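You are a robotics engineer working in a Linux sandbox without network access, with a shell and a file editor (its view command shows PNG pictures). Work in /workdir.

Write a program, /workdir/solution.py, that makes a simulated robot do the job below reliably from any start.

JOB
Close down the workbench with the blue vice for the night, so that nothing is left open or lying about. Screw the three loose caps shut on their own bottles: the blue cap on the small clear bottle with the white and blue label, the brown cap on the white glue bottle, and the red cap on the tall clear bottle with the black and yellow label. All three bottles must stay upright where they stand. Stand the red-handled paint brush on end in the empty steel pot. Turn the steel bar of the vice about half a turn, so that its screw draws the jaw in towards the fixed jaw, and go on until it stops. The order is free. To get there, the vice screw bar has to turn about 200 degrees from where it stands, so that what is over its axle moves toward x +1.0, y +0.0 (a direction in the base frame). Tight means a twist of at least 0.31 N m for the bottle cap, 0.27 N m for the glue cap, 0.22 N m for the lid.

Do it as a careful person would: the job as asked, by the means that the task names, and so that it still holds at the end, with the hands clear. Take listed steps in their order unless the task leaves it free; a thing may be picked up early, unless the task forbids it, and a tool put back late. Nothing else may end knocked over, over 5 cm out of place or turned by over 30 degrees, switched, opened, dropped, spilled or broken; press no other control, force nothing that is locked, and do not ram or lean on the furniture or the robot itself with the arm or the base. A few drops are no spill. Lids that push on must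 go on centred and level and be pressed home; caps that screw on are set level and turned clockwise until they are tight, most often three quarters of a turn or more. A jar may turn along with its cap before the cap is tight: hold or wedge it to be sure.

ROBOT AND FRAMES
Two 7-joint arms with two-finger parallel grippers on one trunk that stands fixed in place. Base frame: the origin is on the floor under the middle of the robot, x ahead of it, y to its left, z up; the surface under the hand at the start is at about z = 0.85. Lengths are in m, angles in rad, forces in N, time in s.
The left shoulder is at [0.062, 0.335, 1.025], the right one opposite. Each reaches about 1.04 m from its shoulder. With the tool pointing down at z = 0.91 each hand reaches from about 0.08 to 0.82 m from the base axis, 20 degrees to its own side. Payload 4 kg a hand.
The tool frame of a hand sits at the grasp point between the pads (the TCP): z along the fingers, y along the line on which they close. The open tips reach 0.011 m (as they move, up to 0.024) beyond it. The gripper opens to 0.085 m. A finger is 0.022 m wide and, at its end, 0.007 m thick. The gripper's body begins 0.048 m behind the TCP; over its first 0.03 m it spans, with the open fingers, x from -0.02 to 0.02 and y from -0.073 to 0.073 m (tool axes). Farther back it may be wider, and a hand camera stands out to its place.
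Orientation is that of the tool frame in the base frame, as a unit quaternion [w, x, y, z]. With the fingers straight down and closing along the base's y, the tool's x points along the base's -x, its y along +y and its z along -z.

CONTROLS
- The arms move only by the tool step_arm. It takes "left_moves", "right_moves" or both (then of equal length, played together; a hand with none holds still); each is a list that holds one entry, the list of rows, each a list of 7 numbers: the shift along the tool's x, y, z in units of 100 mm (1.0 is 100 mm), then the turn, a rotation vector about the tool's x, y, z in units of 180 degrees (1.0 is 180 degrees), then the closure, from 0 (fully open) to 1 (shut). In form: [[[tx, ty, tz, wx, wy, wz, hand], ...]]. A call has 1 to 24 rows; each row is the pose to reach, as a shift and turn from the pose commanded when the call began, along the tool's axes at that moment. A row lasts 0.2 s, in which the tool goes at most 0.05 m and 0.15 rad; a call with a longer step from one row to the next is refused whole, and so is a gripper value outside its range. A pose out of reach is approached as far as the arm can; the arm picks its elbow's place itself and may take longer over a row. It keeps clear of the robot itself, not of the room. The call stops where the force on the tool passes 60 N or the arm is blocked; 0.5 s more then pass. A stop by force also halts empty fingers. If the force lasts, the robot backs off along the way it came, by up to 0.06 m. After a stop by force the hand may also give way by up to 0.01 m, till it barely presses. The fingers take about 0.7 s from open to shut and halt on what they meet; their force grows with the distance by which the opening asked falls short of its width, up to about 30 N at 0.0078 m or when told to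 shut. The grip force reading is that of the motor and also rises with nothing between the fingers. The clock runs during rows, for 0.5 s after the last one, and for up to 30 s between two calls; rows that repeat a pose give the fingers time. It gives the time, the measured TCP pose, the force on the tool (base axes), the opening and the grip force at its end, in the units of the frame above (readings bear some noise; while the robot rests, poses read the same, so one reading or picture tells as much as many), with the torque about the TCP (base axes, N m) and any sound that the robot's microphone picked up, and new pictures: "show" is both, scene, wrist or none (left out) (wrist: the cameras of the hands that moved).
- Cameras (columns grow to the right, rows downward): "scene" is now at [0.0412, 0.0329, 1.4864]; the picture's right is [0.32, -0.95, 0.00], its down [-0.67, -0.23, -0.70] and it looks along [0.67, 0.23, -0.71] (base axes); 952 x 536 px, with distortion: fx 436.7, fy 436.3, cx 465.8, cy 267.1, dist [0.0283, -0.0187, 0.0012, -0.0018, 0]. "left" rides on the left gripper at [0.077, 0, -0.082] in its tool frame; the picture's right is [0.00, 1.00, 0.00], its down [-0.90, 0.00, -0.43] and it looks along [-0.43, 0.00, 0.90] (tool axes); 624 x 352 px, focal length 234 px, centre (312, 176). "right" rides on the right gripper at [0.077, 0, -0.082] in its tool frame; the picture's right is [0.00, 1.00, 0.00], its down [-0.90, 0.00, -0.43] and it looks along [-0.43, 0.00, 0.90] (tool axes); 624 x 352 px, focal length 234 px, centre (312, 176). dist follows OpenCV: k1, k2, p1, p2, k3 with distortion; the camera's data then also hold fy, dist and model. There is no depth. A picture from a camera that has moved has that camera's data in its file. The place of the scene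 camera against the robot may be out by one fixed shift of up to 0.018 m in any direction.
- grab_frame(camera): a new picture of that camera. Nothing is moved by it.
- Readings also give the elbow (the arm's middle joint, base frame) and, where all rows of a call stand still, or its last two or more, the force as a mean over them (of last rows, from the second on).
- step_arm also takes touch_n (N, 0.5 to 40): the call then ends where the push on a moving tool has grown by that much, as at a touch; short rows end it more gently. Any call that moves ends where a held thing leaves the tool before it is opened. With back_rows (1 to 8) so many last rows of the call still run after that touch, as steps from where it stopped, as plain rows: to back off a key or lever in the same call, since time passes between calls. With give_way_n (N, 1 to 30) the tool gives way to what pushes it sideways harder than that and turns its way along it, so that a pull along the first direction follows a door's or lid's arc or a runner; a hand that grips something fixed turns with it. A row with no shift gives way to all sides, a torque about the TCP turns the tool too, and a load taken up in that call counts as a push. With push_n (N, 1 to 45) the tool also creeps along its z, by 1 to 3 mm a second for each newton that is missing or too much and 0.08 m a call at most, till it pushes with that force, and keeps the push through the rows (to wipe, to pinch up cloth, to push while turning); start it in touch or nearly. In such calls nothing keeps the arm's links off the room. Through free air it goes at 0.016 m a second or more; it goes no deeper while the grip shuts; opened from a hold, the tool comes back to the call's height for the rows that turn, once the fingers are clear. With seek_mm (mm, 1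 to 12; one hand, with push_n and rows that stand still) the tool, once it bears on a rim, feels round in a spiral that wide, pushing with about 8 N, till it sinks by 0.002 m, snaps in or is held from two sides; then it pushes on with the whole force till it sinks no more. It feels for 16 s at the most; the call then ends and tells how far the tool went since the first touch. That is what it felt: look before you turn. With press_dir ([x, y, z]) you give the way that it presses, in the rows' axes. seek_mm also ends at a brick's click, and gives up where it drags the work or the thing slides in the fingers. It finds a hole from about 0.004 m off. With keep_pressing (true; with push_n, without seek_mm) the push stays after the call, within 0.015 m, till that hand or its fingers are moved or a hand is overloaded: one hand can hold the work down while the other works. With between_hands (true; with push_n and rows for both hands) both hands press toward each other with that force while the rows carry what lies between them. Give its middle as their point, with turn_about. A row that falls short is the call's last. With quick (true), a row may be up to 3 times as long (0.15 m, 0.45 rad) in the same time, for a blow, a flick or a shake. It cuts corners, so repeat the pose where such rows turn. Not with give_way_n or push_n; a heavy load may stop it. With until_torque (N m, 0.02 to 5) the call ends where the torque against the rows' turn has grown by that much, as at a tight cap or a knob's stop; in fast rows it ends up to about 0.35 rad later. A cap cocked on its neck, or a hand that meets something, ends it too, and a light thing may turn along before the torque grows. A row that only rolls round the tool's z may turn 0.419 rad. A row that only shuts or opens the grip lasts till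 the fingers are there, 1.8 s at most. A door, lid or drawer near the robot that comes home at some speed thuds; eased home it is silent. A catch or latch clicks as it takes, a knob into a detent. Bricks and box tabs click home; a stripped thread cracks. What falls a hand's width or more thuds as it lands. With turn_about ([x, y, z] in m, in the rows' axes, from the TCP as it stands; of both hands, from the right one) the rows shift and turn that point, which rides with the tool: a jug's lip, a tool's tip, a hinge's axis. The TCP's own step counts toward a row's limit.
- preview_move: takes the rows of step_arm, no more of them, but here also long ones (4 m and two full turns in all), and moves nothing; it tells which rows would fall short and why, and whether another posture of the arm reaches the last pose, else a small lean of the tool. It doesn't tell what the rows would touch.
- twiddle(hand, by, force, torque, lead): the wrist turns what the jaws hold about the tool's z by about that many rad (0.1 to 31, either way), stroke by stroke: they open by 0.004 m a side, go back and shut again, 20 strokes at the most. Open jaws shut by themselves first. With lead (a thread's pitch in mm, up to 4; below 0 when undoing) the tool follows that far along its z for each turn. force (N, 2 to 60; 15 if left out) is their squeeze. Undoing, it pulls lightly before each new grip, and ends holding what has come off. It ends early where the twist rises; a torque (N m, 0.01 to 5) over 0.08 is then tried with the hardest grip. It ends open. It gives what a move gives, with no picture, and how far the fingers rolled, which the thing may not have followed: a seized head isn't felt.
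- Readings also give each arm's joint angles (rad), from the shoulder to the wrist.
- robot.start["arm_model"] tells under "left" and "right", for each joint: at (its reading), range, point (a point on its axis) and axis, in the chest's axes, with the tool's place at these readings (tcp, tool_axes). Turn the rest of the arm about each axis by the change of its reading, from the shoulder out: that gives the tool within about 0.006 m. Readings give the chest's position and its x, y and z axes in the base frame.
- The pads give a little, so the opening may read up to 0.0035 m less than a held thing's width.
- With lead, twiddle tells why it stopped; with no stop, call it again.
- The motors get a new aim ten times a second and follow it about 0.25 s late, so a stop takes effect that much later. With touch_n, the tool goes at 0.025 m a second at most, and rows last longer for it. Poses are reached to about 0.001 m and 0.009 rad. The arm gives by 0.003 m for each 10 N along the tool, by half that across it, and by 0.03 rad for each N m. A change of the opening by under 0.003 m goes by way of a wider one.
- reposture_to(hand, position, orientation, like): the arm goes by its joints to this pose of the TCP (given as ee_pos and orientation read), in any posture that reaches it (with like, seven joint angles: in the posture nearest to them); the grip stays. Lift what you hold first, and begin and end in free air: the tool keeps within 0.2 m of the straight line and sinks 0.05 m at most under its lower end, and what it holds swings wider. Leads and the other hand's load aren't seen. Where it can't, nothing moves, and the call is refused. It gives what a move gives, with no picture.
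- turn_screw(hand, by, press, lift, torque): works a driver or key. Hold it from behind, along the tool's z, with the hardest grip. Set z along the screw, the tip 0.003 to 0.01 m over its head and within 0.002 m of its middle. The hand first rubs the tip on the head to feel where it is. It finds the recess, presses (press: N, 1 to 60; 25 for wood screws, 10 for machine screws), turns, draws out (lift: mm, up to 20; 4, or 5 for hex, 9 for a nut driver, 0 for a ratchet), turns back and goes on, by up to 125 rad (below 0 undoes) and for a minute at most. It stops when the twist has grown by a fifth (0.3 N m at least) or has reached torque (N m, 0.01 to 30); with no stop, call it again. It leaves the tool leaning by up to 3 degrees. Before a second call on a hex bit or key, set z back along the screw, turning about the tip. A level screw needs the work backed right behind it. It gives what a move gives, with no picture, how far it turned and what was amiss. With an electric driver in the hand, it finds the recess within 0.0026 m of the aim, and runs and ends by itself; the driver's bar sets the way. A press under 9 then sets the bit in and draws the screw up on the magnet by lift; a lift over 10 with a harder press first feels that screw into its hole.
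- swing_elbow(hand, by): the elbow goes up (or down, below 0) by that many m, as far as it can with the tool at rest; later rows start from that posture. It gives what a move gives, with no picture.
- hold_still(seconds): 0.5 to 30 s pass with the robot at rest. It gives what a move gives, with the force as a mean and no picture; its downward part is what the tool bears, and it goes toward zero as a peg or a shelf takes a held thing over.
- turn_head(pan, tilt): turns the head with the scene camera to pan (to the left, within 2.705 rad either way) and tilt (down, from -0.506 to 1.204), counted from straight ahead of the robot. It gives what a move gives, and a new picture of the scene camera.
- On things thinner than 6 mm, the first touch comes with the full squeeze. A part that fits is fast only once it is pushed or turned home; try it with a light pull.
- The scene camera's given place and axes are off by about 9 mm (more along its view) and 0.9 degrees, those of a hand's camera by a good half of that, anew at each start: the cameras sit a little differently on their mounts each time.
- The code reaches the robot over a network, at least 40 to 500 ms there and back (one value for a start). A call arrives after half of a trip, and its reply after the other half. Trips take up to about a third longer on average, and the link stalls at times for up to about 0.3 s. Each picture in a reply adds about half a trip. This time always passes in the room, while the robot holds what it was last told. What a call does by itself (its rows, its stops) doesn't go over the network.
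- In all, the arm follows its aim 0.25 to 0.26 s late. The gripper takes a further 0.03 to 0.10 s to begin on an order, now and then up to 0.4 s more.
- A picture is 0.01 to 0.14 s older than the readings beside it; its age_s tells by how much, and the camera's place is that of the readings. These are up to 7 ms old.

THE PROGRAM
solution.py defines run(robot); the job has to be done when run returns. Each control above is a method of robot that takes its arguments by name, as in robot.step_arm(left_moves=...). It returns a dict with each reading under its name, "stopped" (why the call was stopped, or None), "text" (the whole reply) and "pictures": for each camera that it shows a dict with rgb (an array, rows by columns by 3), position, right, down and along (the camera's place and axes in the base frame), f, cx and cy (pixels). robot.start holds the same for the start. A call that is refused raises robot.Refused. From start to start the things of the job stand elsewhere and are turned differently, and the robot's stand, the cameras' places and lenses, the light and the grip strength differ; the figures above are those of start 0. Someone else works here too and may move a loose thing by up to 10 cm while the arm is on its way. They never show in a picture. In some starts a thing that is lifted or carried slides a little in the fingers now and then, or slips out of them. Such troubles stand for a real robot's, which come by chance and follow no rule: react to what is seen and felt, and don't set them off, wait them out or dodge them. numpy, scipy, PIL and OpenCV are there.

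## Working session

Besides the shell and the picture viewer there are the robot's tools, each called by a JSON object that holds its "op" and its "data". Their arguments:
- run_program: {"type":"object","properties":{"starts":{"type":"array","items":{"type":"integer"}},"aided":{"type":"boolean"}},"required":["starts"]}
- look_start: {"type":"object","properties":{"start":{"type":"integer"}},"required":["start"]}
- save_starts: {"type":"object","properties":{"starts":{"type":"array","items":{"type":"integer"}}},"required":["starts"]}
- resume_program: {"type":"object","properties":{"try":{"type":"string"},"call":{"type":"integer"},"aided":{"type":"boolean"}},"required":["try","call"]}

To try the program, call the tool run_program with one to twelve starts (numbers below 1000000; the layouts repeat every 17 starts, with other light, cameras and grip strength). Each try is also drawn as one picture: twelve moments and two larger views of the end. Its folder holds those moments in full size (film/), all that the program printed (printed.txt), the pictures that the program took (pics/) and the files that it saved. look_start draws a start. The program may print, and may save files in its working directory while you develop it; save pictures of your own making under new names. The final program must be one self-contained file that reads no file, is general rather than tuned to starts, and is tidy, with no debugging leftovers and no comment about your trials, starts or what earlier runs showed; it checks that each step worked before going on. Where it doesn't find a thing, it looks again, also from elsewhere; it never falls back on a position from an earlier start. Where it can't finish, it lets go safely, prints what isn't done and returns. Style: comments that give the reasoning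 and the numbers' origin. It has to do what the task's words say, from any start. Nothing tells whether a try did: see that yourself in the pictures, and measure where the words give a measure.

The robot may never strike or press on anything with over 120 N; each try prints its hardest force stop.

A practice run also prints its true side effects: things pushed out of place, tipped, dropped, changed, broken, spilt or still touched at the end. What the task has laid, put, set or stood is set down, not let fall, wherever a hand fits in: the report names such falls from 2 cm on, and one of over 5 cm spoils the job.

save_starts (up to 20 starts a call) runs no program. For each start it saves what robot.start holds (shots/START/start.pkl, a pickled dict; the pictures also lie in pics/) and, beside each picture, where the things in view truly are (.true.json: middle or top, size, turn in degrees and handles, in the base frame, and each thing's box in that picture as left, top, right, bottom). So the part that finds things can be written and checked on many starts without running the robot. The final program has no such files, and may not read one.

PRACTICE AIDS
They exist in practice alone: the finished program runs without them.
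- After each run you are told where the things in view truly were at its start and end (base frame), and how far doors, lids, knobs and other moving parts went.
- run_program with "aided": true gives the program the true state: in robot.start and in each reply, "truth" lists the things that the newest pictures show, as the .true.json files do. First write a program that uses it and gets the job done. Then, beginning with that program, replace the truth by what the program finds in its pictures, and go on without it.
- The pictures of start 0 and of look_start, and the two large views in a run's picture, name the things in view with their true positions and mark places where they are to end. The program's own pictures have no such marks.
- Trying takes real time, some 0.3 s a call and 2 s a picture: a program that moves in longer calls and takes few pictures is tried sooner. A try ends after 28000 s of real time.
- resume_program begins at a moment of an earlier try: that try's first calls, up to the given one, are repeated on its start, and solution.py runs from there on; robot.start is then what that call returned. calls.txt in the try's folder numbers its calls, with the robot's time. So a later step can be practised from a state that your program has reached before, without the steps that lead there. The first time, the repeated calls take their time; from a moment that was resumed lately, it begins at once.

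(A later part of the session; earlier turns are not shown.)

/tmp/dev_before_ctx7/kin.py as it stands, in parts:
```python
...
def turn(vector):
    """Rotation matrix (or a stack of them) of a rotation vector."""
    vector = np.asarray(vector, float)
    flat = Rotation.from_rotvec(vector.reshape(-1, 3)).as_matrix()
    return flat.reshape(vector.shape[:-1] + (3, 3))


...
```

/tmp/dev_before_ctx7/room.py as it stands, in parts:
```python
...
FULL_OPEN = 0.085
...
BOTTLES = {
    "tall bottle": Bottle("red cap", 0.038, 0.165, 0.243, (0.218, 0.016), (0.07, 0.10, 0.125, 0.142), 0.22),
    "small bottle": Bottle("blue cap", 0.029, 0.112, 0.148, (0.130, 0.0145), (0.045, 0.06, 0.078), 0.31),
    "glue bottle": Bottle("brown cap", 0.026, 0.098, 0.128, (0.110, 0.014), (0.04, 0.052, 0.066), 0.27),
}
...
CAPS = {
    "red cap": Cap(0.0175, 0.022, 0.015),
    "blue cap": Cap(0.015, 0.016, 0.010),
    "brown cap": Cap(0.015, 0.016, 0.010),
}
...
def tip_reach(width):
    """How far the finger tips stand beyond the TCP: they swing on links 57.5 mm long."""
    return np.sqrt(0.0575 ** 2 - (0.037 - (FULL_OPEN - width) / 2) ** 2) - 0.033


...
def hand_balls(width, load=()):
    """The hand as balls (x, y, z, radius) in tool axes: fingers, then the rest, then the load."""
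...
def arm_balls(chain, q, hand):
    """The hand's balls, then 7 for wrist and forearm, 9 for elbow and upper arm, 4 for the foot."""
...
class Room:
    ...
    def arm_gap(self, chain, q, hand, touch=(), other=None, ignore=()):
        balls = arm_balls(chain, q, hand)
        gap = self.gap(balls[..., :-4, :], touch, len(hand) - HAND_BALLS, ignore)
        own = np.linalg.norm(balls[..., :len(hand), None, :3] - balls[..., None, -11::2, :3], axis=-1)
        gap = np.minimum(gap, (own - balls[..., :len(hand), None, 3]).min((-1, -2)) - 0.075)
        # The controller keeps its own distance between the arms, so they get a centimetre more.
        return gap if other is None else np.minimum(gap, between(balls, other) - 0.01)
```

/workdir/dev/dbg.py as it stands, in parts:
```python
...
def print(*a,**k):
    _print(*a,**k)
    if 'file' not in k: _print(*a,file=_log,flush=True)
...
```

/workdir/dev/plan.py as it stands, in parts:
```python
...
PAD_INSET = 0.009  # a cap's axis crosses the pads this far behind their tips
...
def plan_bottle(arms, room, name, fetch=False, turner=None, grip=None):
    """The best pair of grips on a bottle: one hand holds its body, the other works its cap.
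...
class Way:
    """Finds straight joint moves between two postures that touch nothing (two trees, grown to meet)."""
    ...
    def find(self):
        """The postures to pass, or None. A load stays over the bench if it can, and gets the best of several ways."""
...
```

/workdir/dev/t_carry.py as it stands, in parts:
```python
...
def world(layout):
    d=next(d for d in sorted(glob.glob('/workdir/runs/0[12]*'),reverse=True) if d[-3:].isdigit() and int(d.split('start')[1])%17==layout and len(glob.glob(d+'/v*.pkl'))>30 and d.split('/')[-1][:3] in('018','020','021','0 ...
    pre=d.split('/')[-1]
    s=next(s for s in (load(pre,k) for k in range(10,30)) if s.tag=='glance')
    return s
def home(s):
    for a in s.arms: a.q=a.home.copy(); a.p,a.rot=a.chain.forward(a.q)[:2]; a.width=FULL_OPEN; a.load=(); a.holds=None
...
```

View /workdir/dev/v.jpg

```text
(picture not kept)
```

```bash
cd /workdir/dev; cat arm.py; sed -n 283,345p plan.py
```

```text
from plan import *

# ------------------------------------------------------------------ moving the arms

ROW_SHIFT, ROW_TURN = 0.04, 0.13  # a row may take 0.05 m and 0.15 rad; the rest is room for lag
MOST_ROWS = 24


class Trouble(Exception):
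    """A step did not work out; the job it belongs to is begun again from a safe state."""


class Arm:
    """One arm: its latest readings, what it holds, and its moves, all given in the base frame."""

    def __init__(self, body, side):
        self.body, self.room, self.side = body, body.room, side
        start = body.robot.start
        self.chain = Chain(start["arm_model"][side], np.array(start["chest position"]), start["chest axes"])
        self.opening = FULL_OPEN  # as asked; width is what the fingers read
        self.holds, self.release = None, FULL_OPEN  # what, and the opening that frees it
        self.load, self.source = (), None  # of a loose held thing: balls in tool axes, where and how it was taken
        self.retreat = []  # poses that lead back out of the present approach
        # At home it is high up in front of its shoulder: out of the head camera's way, its own camera on the bench.
        self.home = np.array([0.15 if side == "left" else -0.3, -0.3, 0, 1.2, 0, 1.5, 0])
        self.parked = arm_balls(self.chain, self.home, hand_balls(FULL_OPEN))
        self.goal, self.shunned = self.home, []  # the posture last aimed for, and those that led to trouble

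    def read(self, reply):
        self.p, self.q, quaternion, self.force, self.moment, self.width = (
            np.array(reply[f"{self.side}_{key}"], float)
            for key in ("ee_pos", "joint angles", "orientation", "ft_force", "moment", "grip_width"))
        self.rot = Rotation.from_quat(np.roll(quaternion, -1)).as_matrix()

    @property
    def other(self):
        return self.body.arms[self.body.arms[0] is self]

    @property
    def hand(self):
        return hand_balls(float(np.clip(self.width, 0, FULL_OPEN)), self.load)

    @property
    def balls(self):
        return arm_balls(self.chain, self.q, self.hand)

    def is_at(self, q):
        return np.linalg.norm(self.chain.forward(q)[0] - self.p) < 0.005 and np.abs(q - self.q).max() < 0.25

    def play(self, poses, opening=None, **options):
        """Runs through poses and tells why it was stopped, if it was.

        Rows count from the commanded pose, which friction keeps up to 2 mm from the true one. Giving
        them as differences from the measured pose keeps that error from adding up.
        """
        self.opening = self.opening if opening is None else opening
        for first in range(0, len(poses), MOST_ROWS):
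            rows = [[*self.rot.T @ (p - self.p) * 10, *rotvec(self.rot.T @ rot) / np.pi, 1 - self.opening / FULL_OPEN]
                    for p, rot in poses[first:first + MOST_ROWS]]
            reply = self.body.call("step_arm", **{self.side + "_moves": [np.array(rows).tolist()]}, **options)
            if reply["stopped"]:
                return reply["stopped"]
        return None

    def go(self, *poses, step=ROW_SHIFT, **options):
        """Straight lines from pose to pose."""
        rows, (p0, rot0) = [], (self.p, self.rot)
        for p, rot in poses:
            spin = rotvec(rot @ rot0.T)
            count = int(max(np.linalg.norm(p - p0) / step, np.linalg.norm(spin) / ROW_TURN)) + 1
            rows += [(p0 + (p - p0) * s, turn(spin * s) @ rot0) for s in np.arange(1, count + 1) / count]
            p0, rot0 = p, rot
        return self.play(rows, **options)

    def shift(self, by, **options):
        return self.go((self.p + by, self.rot), **options)

    def trim(self, p, rot, within=0.0005):
        """Takes out what friction leaves of a move, and insists that the pose was reached."""
        for _ in range(4):
            if np.linalg.norm(p - self.p) < within and np.linalg.norm(rotvec(rot @ self.rot.T)) < 0.012:
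                return
            if np.linalg.norm(p - self.p) > 0.012 or self.go((p, rot)):
                break
        if np.linalg.norm(p - self.p) > within + 0.002:
            raise Trouble(f"the {self.side} hand did not get to its place")

    def approach(self, *poses, within=0.0005):
        """Goes in among the things, ready to stop at a touch."""
        if self.go(*poses, touch_n=10):
            raise Trouble(f"the {self.side} hand met something on its way in")
        self.trim(*poses[-1], within)

    def rest(self, rows=2, **options):
        """Stands still; the force is then read as a mean."""
        return self.play([(self.p, self.rot)] * rows, **options)

    def grip(self, opening):
        self.rest(1, opening=float(np.clip(opening, 0, FULL_OPEN)))

    def let_go(self):
        self.grip(self.release)
        self.holds, self.load = None, ()

    def twist(self, centre):
        """Torque on the hand about the upright line through centre."""
        return self.moment[2] + np.cross(self.p - centre, self.force)[2]

    def back_out(self):
        if self.retreat:
            self.go(*self.retreat)
        self.retreat = []

    def swing(self, goal):
        """One straight joint move. Where the controller refuses it, as it does a wide arc, it goes in parts."""
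        share = 1.0
        for _ in range(30):
            stage = self.q + share * (goal - self.q)
            p, rot = self.chain.forward(stage)[:2]
            quaternion = np.roll(Rotation.from_matrix(rot).as_quat(), 1)
            try:
                reply = self.body.call("reposture_to", hand=self.side, position=p.tolist(),
                                       orientation=quaternion.tolist(), like=stage.tolist())
            except Trouble:
                if np.abs(stage - self.q).max() < 0.12:
                    break
                share /= 2
                continue
            if reply["stopped"]:
                raise Trouble(f"the {self.side} arm was stopped on its way: {reply['stopped']}")
            if share == 1:
                return
            share = min(4 * share, 1)
        raise Trouble(f"the controller finds no way for the {self.side} arm")

    def travel(self, goal):
        """Takes the arm to a posture, round the things and the other arm."""
        self.back_out()
        self.goal = goal
        if self.is_at(goal):
            return
        way = Way(self.chain, self.room, self.q, goal, self.hand, self.other.balls, len(self.shunned)).find()
        if way is None:
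            raise Trouble(f"no free way for the {self.side} arm")
        for q in way:
            self.swing(q)

    def park(self):
        self.travel(self.home)


class Body:
    """The robot with its two arms, which every reply brings up to date."""

    def __init__(self, robot, room):
        self.robot, self.room = robot, room
        self.arms = [Arm(self, "left"), Arm(self, "right")]
        self.note(robot.start)

    def note(self, reply):
        self.reply = reply
        for arm in self.arms:
            arm.read(reply)
        return reply

    def call(self, control, **arguments):
        try:
            return self.note(getattr(self.robot, control)(**arguments))
        except self.robot.Refused as refusal:
            raise Trouble(f"{control} was refused: {refusal}") from None
        holds = holds[np.sort(np.unique(poses, axis=0, return_index=True)[1])]
        rank = np.arange(len(holds))
        for k in rank[(rank < 15) | (rank % (len(holds) // 45 + 1) == 0)]:
            hold = holds[k]
            apart = between(balls, arm_balls(holder.chain, hold.q, open_hand))
            apart[:, 0] = np.minimum(apart[:, 0], between(balls[:, 0], arm_balls(holder.chain, hold.end, open_hand)))
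            gaps = np.minimum(turns.gaps, np.minimum.accumulate(apart, 1)[:, 1:] - 0.008)
            score = np.where(gaps > LEAST_GAP, safety(gaps) + STROKE_WORTH + turns.worth[:, None], -np.inf)[:, 1:]
            row, steps = np.unravel_index(score.argmax(), score.shape)
            if np.isfinite(score[row, steps]):
                found.append(Plan(score=score[row, steps] + hold.merit, holder=holder, hold=hold, turner=turner,
                                  turn=turns[row], stroke=(steps + 1) * STROKE_STEP, gap=gaps[row, steps + 1]))
    for plan in sorted(found, key=lambda plan: -plan.score)[:6]:
        other = arm_balls(plan.turner.chain, plan.turn.end, hand)
        if Way(plan.holder.chain, room, plan.holder.q, plan.hold.end, open_hand, other).find() is not None:
            return plan
    return None


def bar_track(angle):
    """Where (u, z from the axle) the shut finger tips are while they push a bar end at that angle.

    The tips are 14 mm thick and the bar 9 mm. On its way up the end is pushed by its ball, 20 mm above
    the tips; over the top the tips follow 60 mm from the axle; below level they go straight down,
    which keeps the knuckles off the hub.
    """
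    cos, sin = np.cos(angle), np.sin(angle)
    if angle > np.pi / 2:
        return np.array([0.08 * cos - 0.012, 0.08 * sin - 0.02])
    if angle > 0:
        return np.array([0.06 * cos - 0.007 - 0.0045 * sin, 0.06 * sin + 0.0045 * cos])
    return np.array([0.053, (0.046 * sin + 0.0045) / cos])


BAR_SWEEP = np.radians([145, -48])  # one push takes an end from the first angle to the second


def bar_pose(room, rot, angle, rise=0.0):
    origin, axes = room.frame("vice")
    u, z = bar_track(angle)
    return origin + axes @ (u, 0.0, AXLE_Z + z + rise) - tip_reach(0.0) * rot[..., 2], rot


def plan_vice(arms, room):
    """Hands that can push the bar round from above, leaning away from the jaws, the camera in front; best first."""
    found, hand = [], hand_balls(0.0)
    for arm in arms:
        options = Options().times(lean=np.radians([15, 22, 30]), skew=(0.0, -0.25, 0.25))
        options.rot = attitude(room.at["vice"][2] + np.pi / 2 + options.skew, options.lean, np.pi)
        options.p = bar_pose(room, options.rot, BAR_SWEEP[0], 0.09)[0]
        options = postures(arm.chain, room, options, hand)
        way = [bar_pose(room, options.rot, angle) for angle in np.linspace(*BAR_SWEEP, 12)]
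        options = extend(arm.chain, room, options, way, hand, ignore=("bar",))
        worth = merit(options, arm) - np.abs(options.skew) - np.abs(options.lean - 0.38)
        found += [(worth[k], arm, options[k]) for k in range(len(options))]
    return [entry[1:] for entry in sorted(found, key=lambda entry: -entry[0])]


# Where the brush can be gripped, along it from its middle, and how wide it is there: the thick part
# of the handle, its waist, and the ferrule.
BRUSH_GRIPS = np.array([(-0.052, 0.0215), (-0.028, 0.018), (0.025, 0.036)])
```

```bash
cd /workdir/dev; export OMP_NUM_THREADS=1; cat ld.py; sed -n 248,283p plan.py | head -5; cat > t_way.py <<'E'
"""Offline: how surely the holder finds its way once the turner waits with the cap."""
from t_carry import *
for L in map(int,sys.argv[1:]):
    s=world(L)
    for name in reversed(BOTTLES):
        home(s); t=time.time(); room=s.room; capn=BOTTLES[name].cap
        plan=plan_bottle(s.arms,room,name,fetch=True)
        if plan is None: plan=plan_bottle(s.arms,room,name)
        room.at.pop(capn,None)
        cap=CAPS[capn]; T,H=plan.turner,plan.holder
        hand=hand_balls(2*cap.radius,[(0,0,tip_reach(2*cap.radius)-PAD_INSET,cap.radius+.003)])
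        other=arm_balls(T.chain,plan.turn.end,hand); t0=time.time()
        res=[Way(H.chain,room,H.q,plan.hold.end,hand_balls(FULL_OPEN),other,seed).find() for seed in range(6)]
        print(L,name,'holder',H.side,'gap',round(float(room.arm_gap(H.chain,plan.hold.end,hand_balls(FULL_OPEN),other=other))*1000),'legs',[None if r is None else len(r) for r in res],'%.0fs %.1fs'%(t0-t,(time.time()-t0)/6),flush=True)
E
(timeout 560 python3 t_way.py 0 1 2 3 4 5 6 7 8 > o1.txt 2>&1 &  timeout 560 python3 t_way.py 9 10 11 12 13 14 15 16 > o2.txt 2>&1; wait); cat o1.txt o2.txt
```

```text
"""Loader for vNNN.pkl of debug runs."""
import pickle,glob
from eyes import *
from types import SimpleNamespace as NS
TNAMES={'alcohol bottle':'small bottle','round glue bottle':'glue bottle','sugar soap bottle':'tall bottle','brush pot':'pot','glue cap':'brown cap','bottle cap':'blue cap','lid':'red cap','wood stain tin':'tin','spray can':'spray can','paint brush':'brush','vice screw bar':'vice'}
START=pickle.load(open('/workdir/shots/100/start.pkl','rb'))
class Refused(Exception): pass
def rundir(prefix): return sorted(glob.glob(f'/workdir/runs/{prefix}*'))[0]
def records(prefix): return sorted(glob.glob(rundir(prefix)+'/v*.pkl'))
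def load(prefix,k):
    d=rundir(prefix); r=pickle.load(open(f'{d}/v{k:03d}.pkl','rb')); r0=pickle.load(open(f'{d}/v000.pkl','rb'))
    start=dict(r0['reply']); start.setdefault('arm_model',START['arm_model']); start['pictures']=r0['pictures']
    room=Room(); body=Body(NS(start=start,Refused=Refused),room); eyes=Eyes(body); body.note(r['reply'])
    room.at,room.lie,room.unknown=dict(r['at']),dict(r['lie']),False
    for n,(m,w) in r['cams'].items(): eyes.cameras[n].mount,eyes.cameras[n].wood=m,w
    for a,h,s,l in zip(body.arms,r['holds'],r['styles'],r['loads']): a.holds,a.source,a.load=h,NS(**dict(s,pose=Options(**s['pose']))) if isinstance(s,dict) else None,l
    truth={}
    for t in r['truth'] or []:
        n=TNAMES.get(t['name'])
        if n and not (n=='red cap' and t['size'][0]>.05): truth[n]=t
    return NS(room=room,body=body,eyes=eyes,arms=body.arms,truth=truth,tag=r['tag'],rec=r,views=lambda held=None:eyes.views(r,held))
def crop(view,point,half=0.035,size=200):
    px=view.project(np.asarray(point)[None])[0]; d=np.linalg.norm(view.place()[0]-point); r=half/d*view.focal[0]
    M=np.array([[size/2/r,0,size/2-px[0]*size/2/r],[0,size/2/r,size/2-px[1]*size/2/r]])
    return cv2.warpAffine(view.rgb,M,(size,size),flags=cv2.INTER_CUBIC)
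def sheet(ims,cols,path='/workdir/dev/v.jpg'):
    ims=list(ims); ims+=[0*ims[0]]*(-len(ims)%cols)
    cv2.imwrite(path,np.vstack([np.hstack(ims[i:i+cols]) for i in range(0,len(ims),cols)])[...,::-1],[1,92])
def label(im,text):
    im=np.ascontiguousarray(im); cv2.putText(im,text,(3,12),0,.42,(0,255,0)); return im
        path.append(q)
    options.path, options.gaps = np.stack(path, 1), np.stack(gaps, 1)
    return options


0 glue bottle holder right gap 30 legs [None, 3, 2, 3, 3, 3] 6s 1.2s
0 small bottle holder right gap 26 legs [1, 1, 1, 1, 1, 1] 6s 0.0s
0 tall bottle holder right gap 49 legs [2, 2, 2, 2, 2, 2] 3s 0.1s
1 glue bottle holder right gap 39 legs [1, 1, 1, 1, 1, 1] 7s 0.0s
1 small bottle holder right gap 27 legs [3, 2, 2, 3, 2, 4] 5s 0.2s
1 tall bottle holder right gap 21 legs [2, 2, 2, 2, 2, 2] 2s 0.1s
2 glue bottle holder right gap 44 legs [3, 2, 3, 2, 2, 2] 7s 0.1s
2 small bottle holder right gap 27 legs [3, 2, 2, 3, 2, 2] 7s 0.3s
2 tall bottle holder right gap 30 legs [2, 2, 2, 2, 2, 2] 6s 0.1s
3 glue bottle holder right gap 32 legs [3, 3, 2, 3, 3, 3] 8s 0.3s
3 small bottle holder right gap 27 legs [1, 1, 1, 1, 1, 1] 6s 0.0s
3 tall bottle holder right gap 40 legs [2, 2, 2, 2, 2, 2] 1s 0.1s
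4 glue bottle holder right gap 18 legs [3, 3, None, 3, 4, None] 8s 1.3s
4 small bottle holder right gap 27 legs [2, 2, 2, 2, 2, 2] 3s 0.1s
4 tall bottle holder right gap 46 legs [3, 2, 2, 2, 2, 3] 2s 0.1s
5 glue bottle holder right gap 47 legs [2, 2, 2, 2, 2, 2] 6s 0.0s
5 small bottle holder right gap 23 legs [1, 1, 1, 1, 1, 1] 2s 0.0s
5 tall bottle holder right gap 39 legs [2, 3, 2, 2, 2, 2] 2s 0.1s
6 glue bottle holder right gap 39 legs [2, 3, 2, 2, 2, 2] 6s 0.1s
6 small bottle holder right gap 44 legs [1, 1, 1, 1, 1, 1] 5s 0.0s
6 tall bottle holder right gap 36 legs [1, 1, 1, 1, 1, 1] 3s 0.0s
7 glue bottle holder right gap 15 legs [3, 2, 2, 2, 2, 2] 5s 0.1s
7 small bottle holder right gap 27 legs [2, 3, 2, 2, 3, 3] 6s 0.3s
7 tall bottle holder right gap 25 legs [1, 1, 1, 1, 1, 1] 3s 0.0s
8 glue bottle holder left gap 56 legs [2, 2, 2, 2, 2, 2] 7s 0.0s
8 small bottle holder right gap 21 legs [1, 1, 1, 1, 1, 1] 6s 0.0s
8 tall bottle holder right gap 49 legs [2, 2, 2, 2, 2, 2] 3s 0.1s
9 glue bottle holder right gap 40 legs [2, 2, 2, 2, 2, 2] 6s 0.1s
9 small bottle holder right gap 17 legs [2, 2, 3, 2, 3, 2] 5s 0.2s
9 tall bottle holder right gap 42 legs [1, 1, 1, 1, 1, 1] 7s 0.0s
10 glue bottle holder right gap 36 legs [1, 1, 1, 1, 1, 1] 4s 0.0s
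10 small bottle holder right gap 47 legs [2, 2, 2, 2, 2, 2] 6s 0.1s
10 tall bottle holder right gap 15 legs [3, 2, 2, 2, 3, 2] 2s 0.1s
11 glue bottle holder right gap 32 legs [2, 2, 3, 2, 2, 2] 7s 0.1s
11 small bottle holder right gap 17 legs [1, 1, 1, 1, 1, 1] 6s 0.0s
11 tall bottle holder right gap 39 legs [2, 2, 2, 2, 2, 2] 2s 0.1s
12 glue bottle holder right gap 44 legs [3, 3, 2, 2, 3, 3] 7s 0.3s
12 small bottle holder right gap 47 legs [1, 1, 1, 1, 1, 1] 7s 0.0s
12 tall bottle holder right gap 32 legs [1, 1, 1, 1, 1, 1] 4s 0.0s
13 glue bottle holder right gap 46 legs [2, 2, 2, 2, 2, 2] 7s 0.1s
13 small bottle holder right gap 34 legs [1, 1, 1, 1, 1, 1] 6s 0.0s
13 tall bottle holder right gap 30 legs [2, 2, 2, 2, 2, 3] 3s 0.1s
14 glue bottle holder right gap 8 legs [2, 2, 2, 2, 2, 2] 4s 0.3s
14 small bottle holder right gap 47 legs [2, 2, 2, 2, 2, 2] 6s 0.1s
14 tall bottle holder right gap 28 legs [1, 1, 1, 1, 1, 1] 2s 0.0s
15 glue bottle holder right gap 14 legs [3, 3, 3, 3, 3, 3] 9s 1.3s
15 small bottle holder right gap 47 legs [1, 1, 1, 1, 1, 1] 6s 0.0s
15 tall bottle holder right gap 19 legs [2, 2, 3, 2, 2, 2] 1s 0.1s
16 glue bottle holder right gap 31 legs [3, 2, 3, 2, 4, 2] 7s 0.6s
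16 small bottle holder right gap 31 legs [1, 1, 1, 1, 1, 1] 6s 0.0s
16 tall bottle holder right gap 46 legs [1, 1, 1, 1, 1, 1] 5s 0.0s
```

View /workdir/runs/037_start221/film.png

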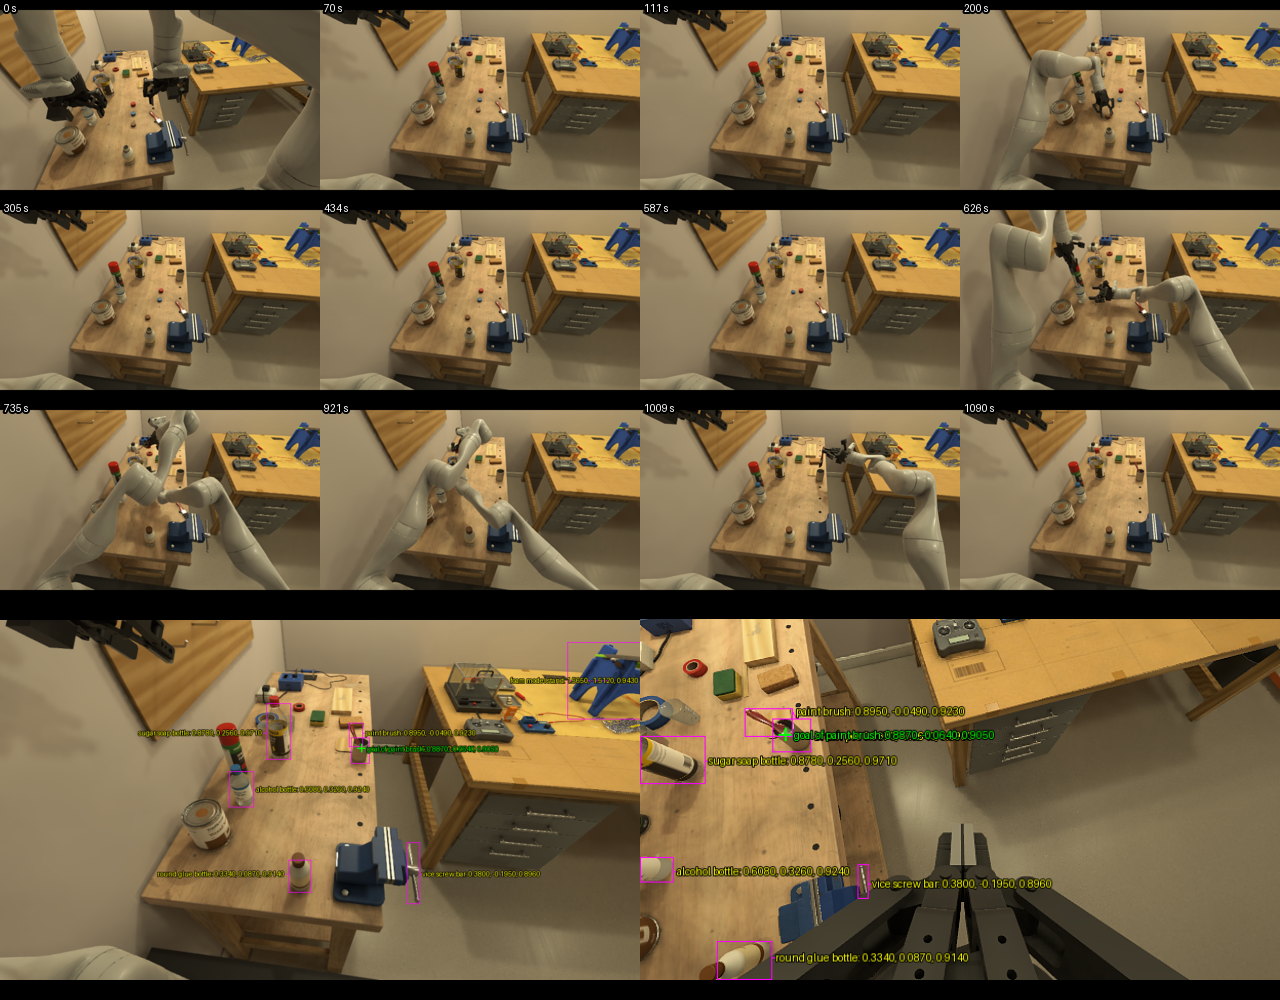

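```bash
cd /workdir/runs/037_start221; awk '{d=$2-t; t=$2; if ($2>730 && $2<930) printf "%s:%s(%.1f) ", $1, substr($4,1,4), d}' calls.txt; echo; ls pics | grep png | tail -60 | tr '\n' ' '; cd /workdir/dev; cat eyes.py | sed -n 1,302p
```

```text
404:repo(5.8) 405:repo(2.4) 406:grab(0.1) 407:grab(0.3) 408:step(2.3) 409:step(0.9) 410:step(2.7) 411:step(0.8) 412:step(1.6) 413:grab(0.2) 414:grab(0.2) 415:step(7.0) 416:step(1.1) 417:step(0.9) 418:step(0.9) 419:step(1.1) 420:step(0.9) 421:step(1.7) 422:step(17.2) 423:step(0.9) 424:step(2.4) 425:step(1.1) 426:step(1.5) 427:repo(2.0) 428:repo(6.8) 429:repo(3.3) 430:repo(3.8) 431:repo(2.7) 432:repo(2.5) 433:repo(1.6) 434:step(3.9) 435:step(0.9) 436:step(0.9) 437:step(0.8) 438:step(0.9) 439:step(1.4) 440:step(1.1) 441:step(1.2) 442:repo(2.2) 443:repo(8.0) 444:grab(0.2) 445:grab(0.2) 446:grab(0.3) 447:step(4.8) 448:repo(8.3) 449:repo(1.9) 450:grab(0.1) 451:step(2.8) 452:step(0.9) 453:grab(0.2) 454:step(1.8) 455:step(0.9) 456:step(0.9) 457:step(0.8) 458:step(1.3) 459:step(2.0) 460:repo(2.2) 461:repo(2.7) 462:repo(3.4) 463:repo(4.0) 464:repo(1.8) 465:grab(0.2) 466:step(1.0) 467:repo(5.1) 468:repo(2.8) 469:repo(1.9) 470:grab(0.1) 471:grab(0.3) 472:step(3.1) 473:step(0.9) 474:step(0.8) 475:step(2.7) 476:step(0.9) 477:step(1.0) 478:step(0.9) 479:step(0.8) 480:step(1.7) 481:grab(0.1) 482:grab(0.3) 483:step(6.9) 484:step(1.3) 485:step(1.1) 486:step(1.0) 487:step(1.3) 488:step(0.9) 489:step(3.1) 490:step(2.5) 491:step(1.0) 492:step(2.3) 493:step(0.9) 494:step(1.8) 495:step(2.3) 496:step(1.0) 497:step(2.2) 498:step(0.9) 499:step(0.9) 500:step(0.9) 501:step(0.8) 502:step(1.1) 503:step(2.2) 504:step(1.1) 
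354_left.png 355_right.png 356_scene.png 359_left.png 362_left.png 371_left.png 375_right.png 376_left.png 385_left.png 386_left.png 418_left.png 419_right.png 420_scene.png 423_left.png 424_right.png 425_scene.png 428_left.png 431_left.png 440_left.png 445_right.png 446_left.png 452_left.png 453_left.png 486_left.png 487_right.png 488_scene.png 492_left.png 495_left.png 508_left.png 514_right.png 515_left.png 525_left.png 526_left.png 581_left.png 582_right.png 583_scene.png 587_left.png 588_right.png 589_scene.png 592_right.png 595_right.png 600_left.png 601_right.png 602_scene.png 604_right.png 605_left.png 606_scene.png 607_left.png 608_right.png 609_scene.png 611_left.png 625_left.png 626_right.png 627_scene.png 629_left.png 630_right.png 631_scene.png 633_right.png 641_right.png 649_right.png from contextlib import suppress
from functools import partial
from find import *

# ------------------------------------------------------------------ looking

MOVE_RANGE = 0.12  # someone may move a thing by 0.1 m

# Views round the bench: the arm, where it looks (u, v), its heading against the bench, and its lean.
# They overlap, and differ enough in direction to tell a camera's shift from its turn.
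TOUR = [("right", 0.20, 0.08, 0.0, 25), ("right", 0.64, 0.24, 0.3, 45), ("right", 0.28, 0.50, 1.2, 45),
        ("left", 0.20, 0.40, 0.0, 25), ("left", 0.64, 0.36, -0.2, 45), ("left", 0.33, 0.08, -1.0, 45)]


class Hopeless(Trouble):
    """A thing cannot be found or reached from anywhere, so another attempt would be in vain for now."""


class Eyes:
    """Keeps the room up to date from the three cameras."""

    def __init__(self, body):
        self.body, self.room = body, body.room
        pictures = body.robot.start["pictures"]
        self.cameras = {arm.side: Camera(pictures[arm.side], arm) for arm in body.arms}
        self.cameras["scene"] = Camera(pictures["scene"])
        self.lost = set()  # things that are not where the room has them; those places are still kept clear

    def views(self, reply, held=None):
        balls = np.vstack([arm.balls if arm.holds != held else arm_balls(arm.chain, arm.q, hand_balls(arm.width))
                           for arm in self.body.arms])
        return [View(self.cameras[name], picture, balls) for name, picture in reply["pictures"].items()]

    def look(self, *cameras, held=None):
        """New views, from all cameras if none is named; held is a thing in the hand that is to be seen."""
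        replies = [self.body.robot.grab_frame(camera=name) for name in cameras or self.cameras]
        return [view for reply in replies for view in self.views(reply, held)]

    def look_at(self, arm, target, distance, name=None, heading=None, lean=45):
        """Moves a free hand to where it sees the named thing at target; gives its view, if it gets there."""
        options = view_options(arm, self.room, target, distance, name)
        if len(options):
            worth = merit(options, arm) - np.abs(options.lean - np.radians(lean))
            worth -= np.abs(options.distance / distance - 1)
            worth -= np.abs(wrap(options.yaw - heading)) if heading is not None else 0
            with suppress(Trouble):
                arm.travel(options.q[worth.argmax()])
                return self.look(arm.side, held=name)
        return []

    def tour(self):
        """Views from all round the bench, taken from above everything on it."""
        origin, axes = self.room.frame("vice")
        views, self.room.unknown = [], True
        for arm in self.body.arms[::-1]:
            if arm.holds:
                continue
            with suppress(Trouble):
                if not arm.other.holds:
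                    arm.other.park()
            for side, u, v, heading, lean in TOUR:
                if side == arm.side:
                    heading += self.room.at["vice"][2]
                    views += self.look_at(arm, origin + axes @ (u, v, 0), 0.53, None, heading, lean)
            with suppress(Trouble):
                arm.park()
        self.room.unknown = False
        return views + self.look()

    def find_vice(self, views):
        """The vice gives the bench's place. The cameras do not agree yet, so each view is searched by itself.

        The job has the top of the bar move ahead, which leaves less than half a turn for the vice's heading.
        """
        tries = spread((0.7, 0.02), (0.9, 0.02), (1.4, 0.17)) + (0.45, 0, 0)
        origin, axes = standing(tries)
        paint = np.array([(0, 0.04, 0.08), (0, 0.13, 0.08), (0.06, 0.14, 0.013), (-0.06, 0.14, 0.013)])
        paint = origin[:, None] + paint @ np.swapaxes(axes, 1, 2)
        found = []
        for view in views:
            likely = np.argsort(-view.tint("blue", paint).sum(-1))[:2000]
            found.append(search(Match(LOOKS["vice"], [view]), tries[likely], 0.02))
        place, score = max(found, key=lambda fit: fit[1])
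        if score > LOOKS["vice"].sure:
            self.room.at["vice"] = place

    def survey(self):
        """Finds the bench, learns how the cameras sit, and finds the things."""
        self.find_vice(self.views(self.body.reply))
        views = [view for view in self.views(self.body.reply) if view.camera.arm]
        for pan in (0.0, -0.8, 0.8):
            if "vice" not in self.room.at:
                for arm in self.body.arms:
                    arm.park()
                self.find_vice(self.views(self.body.call("turn_head", pan=pan, tilt=0.85)) + self.look("left", "right"))
        if "vice" not in self.room.at:
            raise Hopeless("the vice is nowhere to be seen")
        # The head stays like this from now on, so that one correction covers all of its camera's errors.
        origin, axes = self.room.frame("vice")
        x, y, z = origin + axes @ (0.2, 0.28, 0) - HEAD[:3]
        self.body.call("turn_head", pan=float(np.arctan2(y, x)), tilt=float(np.arctan2(-z, np.hypot(x, y))))
        views += self.tour()
        for camera in self.cameras.values():
            camera.measure_wood([view for view in views if view.camera is camera], self.room)
        calibrate(views, self.room)
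        tries = self.room.at["vice"] + spread((0.04, 0.01), (0.04, 0.01), (0.12, 0.06))
        self.room.at["vice"] = search(Match(LOOKS["vice"], views), tries, 0.01)[0]
        for name in list(LOOKS)[1:]:
            self.hunt(name, views)

    def match(self, name, views):
        return Match((SHUT_LOOKS if name in self.room.turned else LOOKS)[name], views, occluders(self.room, name))

    def fit(self, name, views, points, step, yaws):
        """The best place for a thing near some points, and its score. Long things are tried at these headings."""
        match, found = self.match(name, views), []
        if name not in ("brush", "vice"):
            found.append(search(match, points, step))
        if name in ("brush", "vice", *CAPS):
            # Only where their colour shows most, to save time.
            colour, low = COLOURS[int(match.look.rows[0, 13])], standing(points)[0] + 0.01 * Z
            points = points[np.argsort(-sum(view.tint(colour, low) for view in views))[:500]]
            tries = np.array([(*point, yaw) for point, yaw in product(points, yaws)])
            found.append(search(match, tries, step, partial(rolling, CAPS[name]) if name in CAPS else standing))
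        # From one side a cap may look the same standing and lying: what is believed of it has a lead.
        bonus = 0.03 + self.knows(name) * (0.08 if self.room.stands(name) else -0.08)
        return max(found, key=lambda fit: fit[1] + bonus * (len(fit[0]) == 2))

    def confirm(self, name, views, span=0.012, slack=0.0):
        """Looks for a thing close to its place, which is brought up to date if it is off by more than slack."""
        known = self.room.at[name]
        yaws = np.arange(12) * np.pi / 12 if name in CAPS else known[2:].sum() + spread((0.2, 0.1))[:, 0]
        place, score = self.fit(name, views, known[:2] + spread((span, 0.004), (span, 0.004)), 0.004, yaws)
        if score > LOOKS[name].sure and np.linalg.norm(place[:2] - known[:2]) >= slack:
            self.enter(name, place)
        return score > LOOKS[name].sure

    def hunt(self, name, views, within=np.inf, strict=1.0):
        """Looks for a thing all over the bench, or within a distance of its last place."""
        points = bench_grid(self.room, 0.006).reshape(-1, 3)
        if within < np.inf:
            points = points[np.linalg.norm(points[:, :2] - self.room.at[name][:2], axis=1) < within]
        if name in CAPS:  # farther along no hand reaches down to one, and rolls of tape look like it
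            points = points[self.room.local(points)[0] < 0.66]
        # Not inside another thing: the brown dot on the tin's lid, for one, would pass for a cap.
        low = np.column_stack([points + 0.008 * Z, np.full(len(points), 0.004)])[:, None]
        points = points[self.room.gap(low, ignore=(name, "bench", "clutter", *self.lost)) > 0]
        place, score = self.fit(name, views, points[:, :2], 0.006, np.arange(40) * np.pi / 20)
        if score > strict * LOOKS[name].sure:
            self.enter(name, place)
        return score > strict * LOOKS[name].sure

    def enter(self, name, place, lie=None):
        """Notes a thing's place. A cap's two ends have the same outline, so what was believed of them stands."""
        if name in CAPS and lie is None:
            lie = about(Z, place[2]) @ ON_SIDE if len(place) > 2 else UPRIGHT
            lie = lie @ END_OVER_END if lie[:, 2] @ self.room.lie[name][:, 2] < -0.01 else lie
        if name in CAPS:
            place, self.room.lie[name] = place[:2], lie
        self.room.at[name] = place
        self.lost.discard(name)

    def absent(self, name, views):
        """Whether a thing's place is in sight, and empty. A hidden place proves nothing."""
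        origin, axes = self.room.cap_frame(name) if name in CAPS else standing(self.room.at[name][None])
        contrast, seen = self.match(name, views).tally(np.atleast_2d(origin), axes, 0.004)
        return seen[0] > 0.7 and contrast[0] / seen[0] < 0.7 * LOOKS[name].sure

    def follow(self, name, views, slack=0.005):
        """Looks for a thing where it was, then round about; from afar a fit is good to about 5 mm.

        While its old place may still hold it, only a very good likeness elsewhere counts.
        """
        return (self.confirm(name, views, slack=slack)
                or self.hunt(name, views, MOVE_RANGE, 1.0 if self.absent(name, views) else 1.6))

    def glance(self):
        """Checks that the loose things are still where they were, and follows those that are not."""
        views = self.look()
        for name in set(self.room.at) - {"vice"} - self.lost - ({"pot"} if self.room.brush_in_pot else set()):
            if self.absent(name, views) and not self.follow(name, views):
                self.lost.add(name)

    def knows(self, name):
        return name in self.room.at and name not in self.lost

    def require(self, name):
        if not (self.knows(name) or self.hunt(name, self.look()) or self.hunt(name, self.tour())):
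            raise Hopeless(f"the {name} is nowhere to be seen")

    def tell_ends(self, name, view):
        """Sees whether the end of a cap that faces a camera close by is its open one.

        A closed end is evenly lit. An open one is a rim, 2 mm wide and nearly all round, about a shade half as bright.
        """
        cap, (rim, axes) = CAPS[name], self.room.cap_frame(name)
        facing = unit(view.place()[0] - rim) @ axes[:, 2]
        rings = (cap.radius - np.arange(0.0005, 0.008, 0.0005))[:, None, None] * circle(24)
        points = rim + (rings + cap.height * (facing > 0) * Z) @ axes.T
        light = sample(np.log(view.rgb.max(-1) + np.float32(8)), view.project(points))
        hollow = np.percentile(light[1:5].max(0) - np.median(light[8:], 0), 25)
        if abs(facing) > 0.5 and (hollow > 0.2) == (facing > 0):
            self.room.lie[name] = axes @ END_OVER_END

    def pinpoint(self, arm, name):
        """Finds a thing that a hand is about to reach, with more cameras' help if the near ones are not enough.

        One view tells distance poorly, so the other hand joins in from the first if it is waiting close by.
        """
        parked = arm.other.is_at(arm.other.home)
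        cameras, near = (arm.side, arm.other.side, "scene"), 1 if parked else 2
        views = self.look(*cameras[:near])
        if self.confirm(name, views):
            if name in CAPS:
                self.tell_ends(name, views[0])
            return True
        views += self.look(*cameras[near:])
        if self.follow(name, views):
            return True
        if parked:
            views += self.look_at(arm.other, np.append(self.room.at[name][:2], BENCH_Z + 0.05), 0.4, name)
            arm.other.park()
            if self.follow(name, views, slack=0.0):
                return True
        if self.absent(name, views):
            self.lost.add(name)
        return self.knows(name)

    def in_hand(self, arm, views, origin, axes, tries, step, convincing=0.0):
        """Where a held thing is, given where it is believed to be, in tool axes; None if it is not seen.

        It may have slid along the pads (x, z), swung between them, and turned about its own z axis.
        The grip is known better than one picture can tell, so the belief stands unless it fits clearly worse
        than some other place, and that one scores at least convincing.
        """
        pivot = (tip_reach(arm.width) - PAD_INSET) * Z

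        def in_tool(x):
            swing = about(Y, x[:, 2:3].sum(-1)) @ about(axes[:, 2], x[:, 3:].sum(-1))
            return pivot + x[:, :2] @ (X, Z) + swing @ (origin - pivot), swing @ axes

        def pose(x):
            origins, frames = in_tool(x)
            return arm.p + origins @ arm.rot.T, arm.rot @ frames

        match = Match(LOOKS[arm.holds], views, occluders(self.room, arm.holds))
        x, score = search(match, tries, step, pose, doubt=4.0)
        if score < convincing or match.score(*pose(0 * x[None]), 0.002)[0] > 0.8 * score:
            x = 0 * x
        return [part[0] for part in in_tool(x[None])] if score > 0.7 * match.look.sure else None

    def held_cap(self, arm):
        """The middle of the held cap's rim in tool axes, or None."""
        pick = arm.source.pose
        rot = attitude(0.0, pick.lean, pick.roll)
        rim = -cap_pose(CAPS[arm.holds], np.zeros(3), rot, pick.lean) @ rot
        # In front of something of its own colour, such as the vice, a cap's outline is only half there.
        views, tries = self.look(arm.side, held=arm.holds), spread((0.008, 0.002), (0.008, 0.002))
        seen = self.in_hand(arm, views, rim, rot.T, tries, 0.002, convincing=0.55)
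        return seen and seen[0]

    def held_brush(self, arm):
        """The held brush's frame in tool axes, or None. Its long lever may swing it far between the pads."""
        tries = spread((0.012, 0.006), (0.012, 0.006), (1.5, 0.1), (0.3, 0.1))
        views, (tip, along) = self.look(held="brush"), bristles(*arm.source.grasp)
        grasp = self.in_hand(arm, views, *arm.source.grasp, tries, 0.006)
        if grasp is None or np.linalg.norm(bristles(*grasp)[0] - tip) > 0.006:
            # From the hand's own camera a swing looks much like a slide, so the other hand looks from the side.
            side = arm.rot[:, 1] * np.sign(arm.rot[:, 1] @ (arm.p - arm.other.chain.shoulder))
            bristle = arm.p + arm.rot @ (tip - 0.03 * along)
            views += self.look_at(arm.other, bristle, 0.42, "brush", np.arctan2(side[1], side[0]), lean=65)
            arm.other.park()
            grasp = self.in_hand(arm, views, *arm.source.grasp, tries, 0.006)
        return grasp

    def capped(self, name):
        """Whether a bottle's cap is on its neck, between resting on the thread and a turn further down."""
        bottle = BOTTLES[name]
        rim = np.append(self.room.at[name], BENCH_Z + bottle.top - CAPS[bottle.cap].sink - 0.002)
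        match = Match(LOOKS[bottle.cap], self.look(), occluders(self.room, name))
        origins = rim + spread((0.004, 0.002), (0.004, 0.002), (0.002, 0.002))
        return match.score(origins, UPRIGHT, 0.002).max() > 0.7 * match.look.sure

    def potted(self):
        """Whether the brush's handle stands out of the pot; it may lean on the rim."""
        def pose(x):
            lean = turn(np.column_stack([x[:, 2:], np.zeros(len(x))]))
            return np.column_stack([x[:, :2], np.zeros(len(x))]) + mouth - POT_HEIGHT * lean[:, :, 2], lean

        mouth = np.append(self.room.at["pot"], BENCH_Z + POT_HEIGHT)
        match = Match(HANDLE_LOOK, self.look(), occluders(self.room, "pot"))
        return search(match, spread(*[(0.021, 0.007)] * 2, *[(0.5, 0.1)] * 2), 0.007, pose)[1] > match.look.sure

    def bar_angle(self, arm):
        """How far the bar is from level, up to half a turn, counted from its end that points along the bench."""
        origin, axes = self.room.frame("vice")
        angle, drawn = (spread((np.pi / 2, 0.02), (0.004, 0.002)) + (np.pi / 2, 0.001)).T
        origins = origin + AXLE_Z * Z + np.outer(drawn, axes[:, 1])
        scores = Match(BAR_LOOK, self.look(arm.side)).score(origins, axes @ about(Y, np.pi / 2 - angle), 0.003)
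        if scores.max() < BAR_LOOK.sure:
            raise Trouble("the vice's bar cannot be made out")
        return angle[scores.argmax()]
```

```bash
cd /workdir/runs/037_start221/pics; python3 - <<'E'
import cv2,numpy as np
ims=[]
for n in ['440_left','453_left','445_right','508_left','526_left','514_right']:
    im=cv2.imread(n+'.png'); im=cv2.resize(im[60:352,160:464],None,fx=1.8,fy=1.8,interpolation=cv2.INTER_CUBIC); cv2.putText(im,n,(4,18),0,.6,(0,255,0),2); ims.append(im)
cv2.imwrite('/workdir/dev/v.jpg',np.vstack([np.hstack(ims[:3]),np.hstack(ims[3:])]),[1,93])
E
cat 453_left.json | head -c 600; echo; cat 526_left.json | head -c 600
```

```text
{"position": [0.7515, 0.1324, 1.2898], "right": [0.7037, -0.7105, -0.0016], "down": [-0.6139, -0.6067, -0.5051], "along": [0.3579, 0.3564, -0.8631], "f": 233.8, "cx": 312.0, "cy": 176.0, "age_s": 0.036}
{"position": [0.7517, 0.1324, 1.2899], "right": [0.7065, -0.7077, 0.0027], "down": [-0.6091, -0.6101, -0.5068], "along": [0.3603, 0.3565, -0.862], "f": 233.8, "cx": 312.0, "cy": 176.0, "age_s": 0.027}
```

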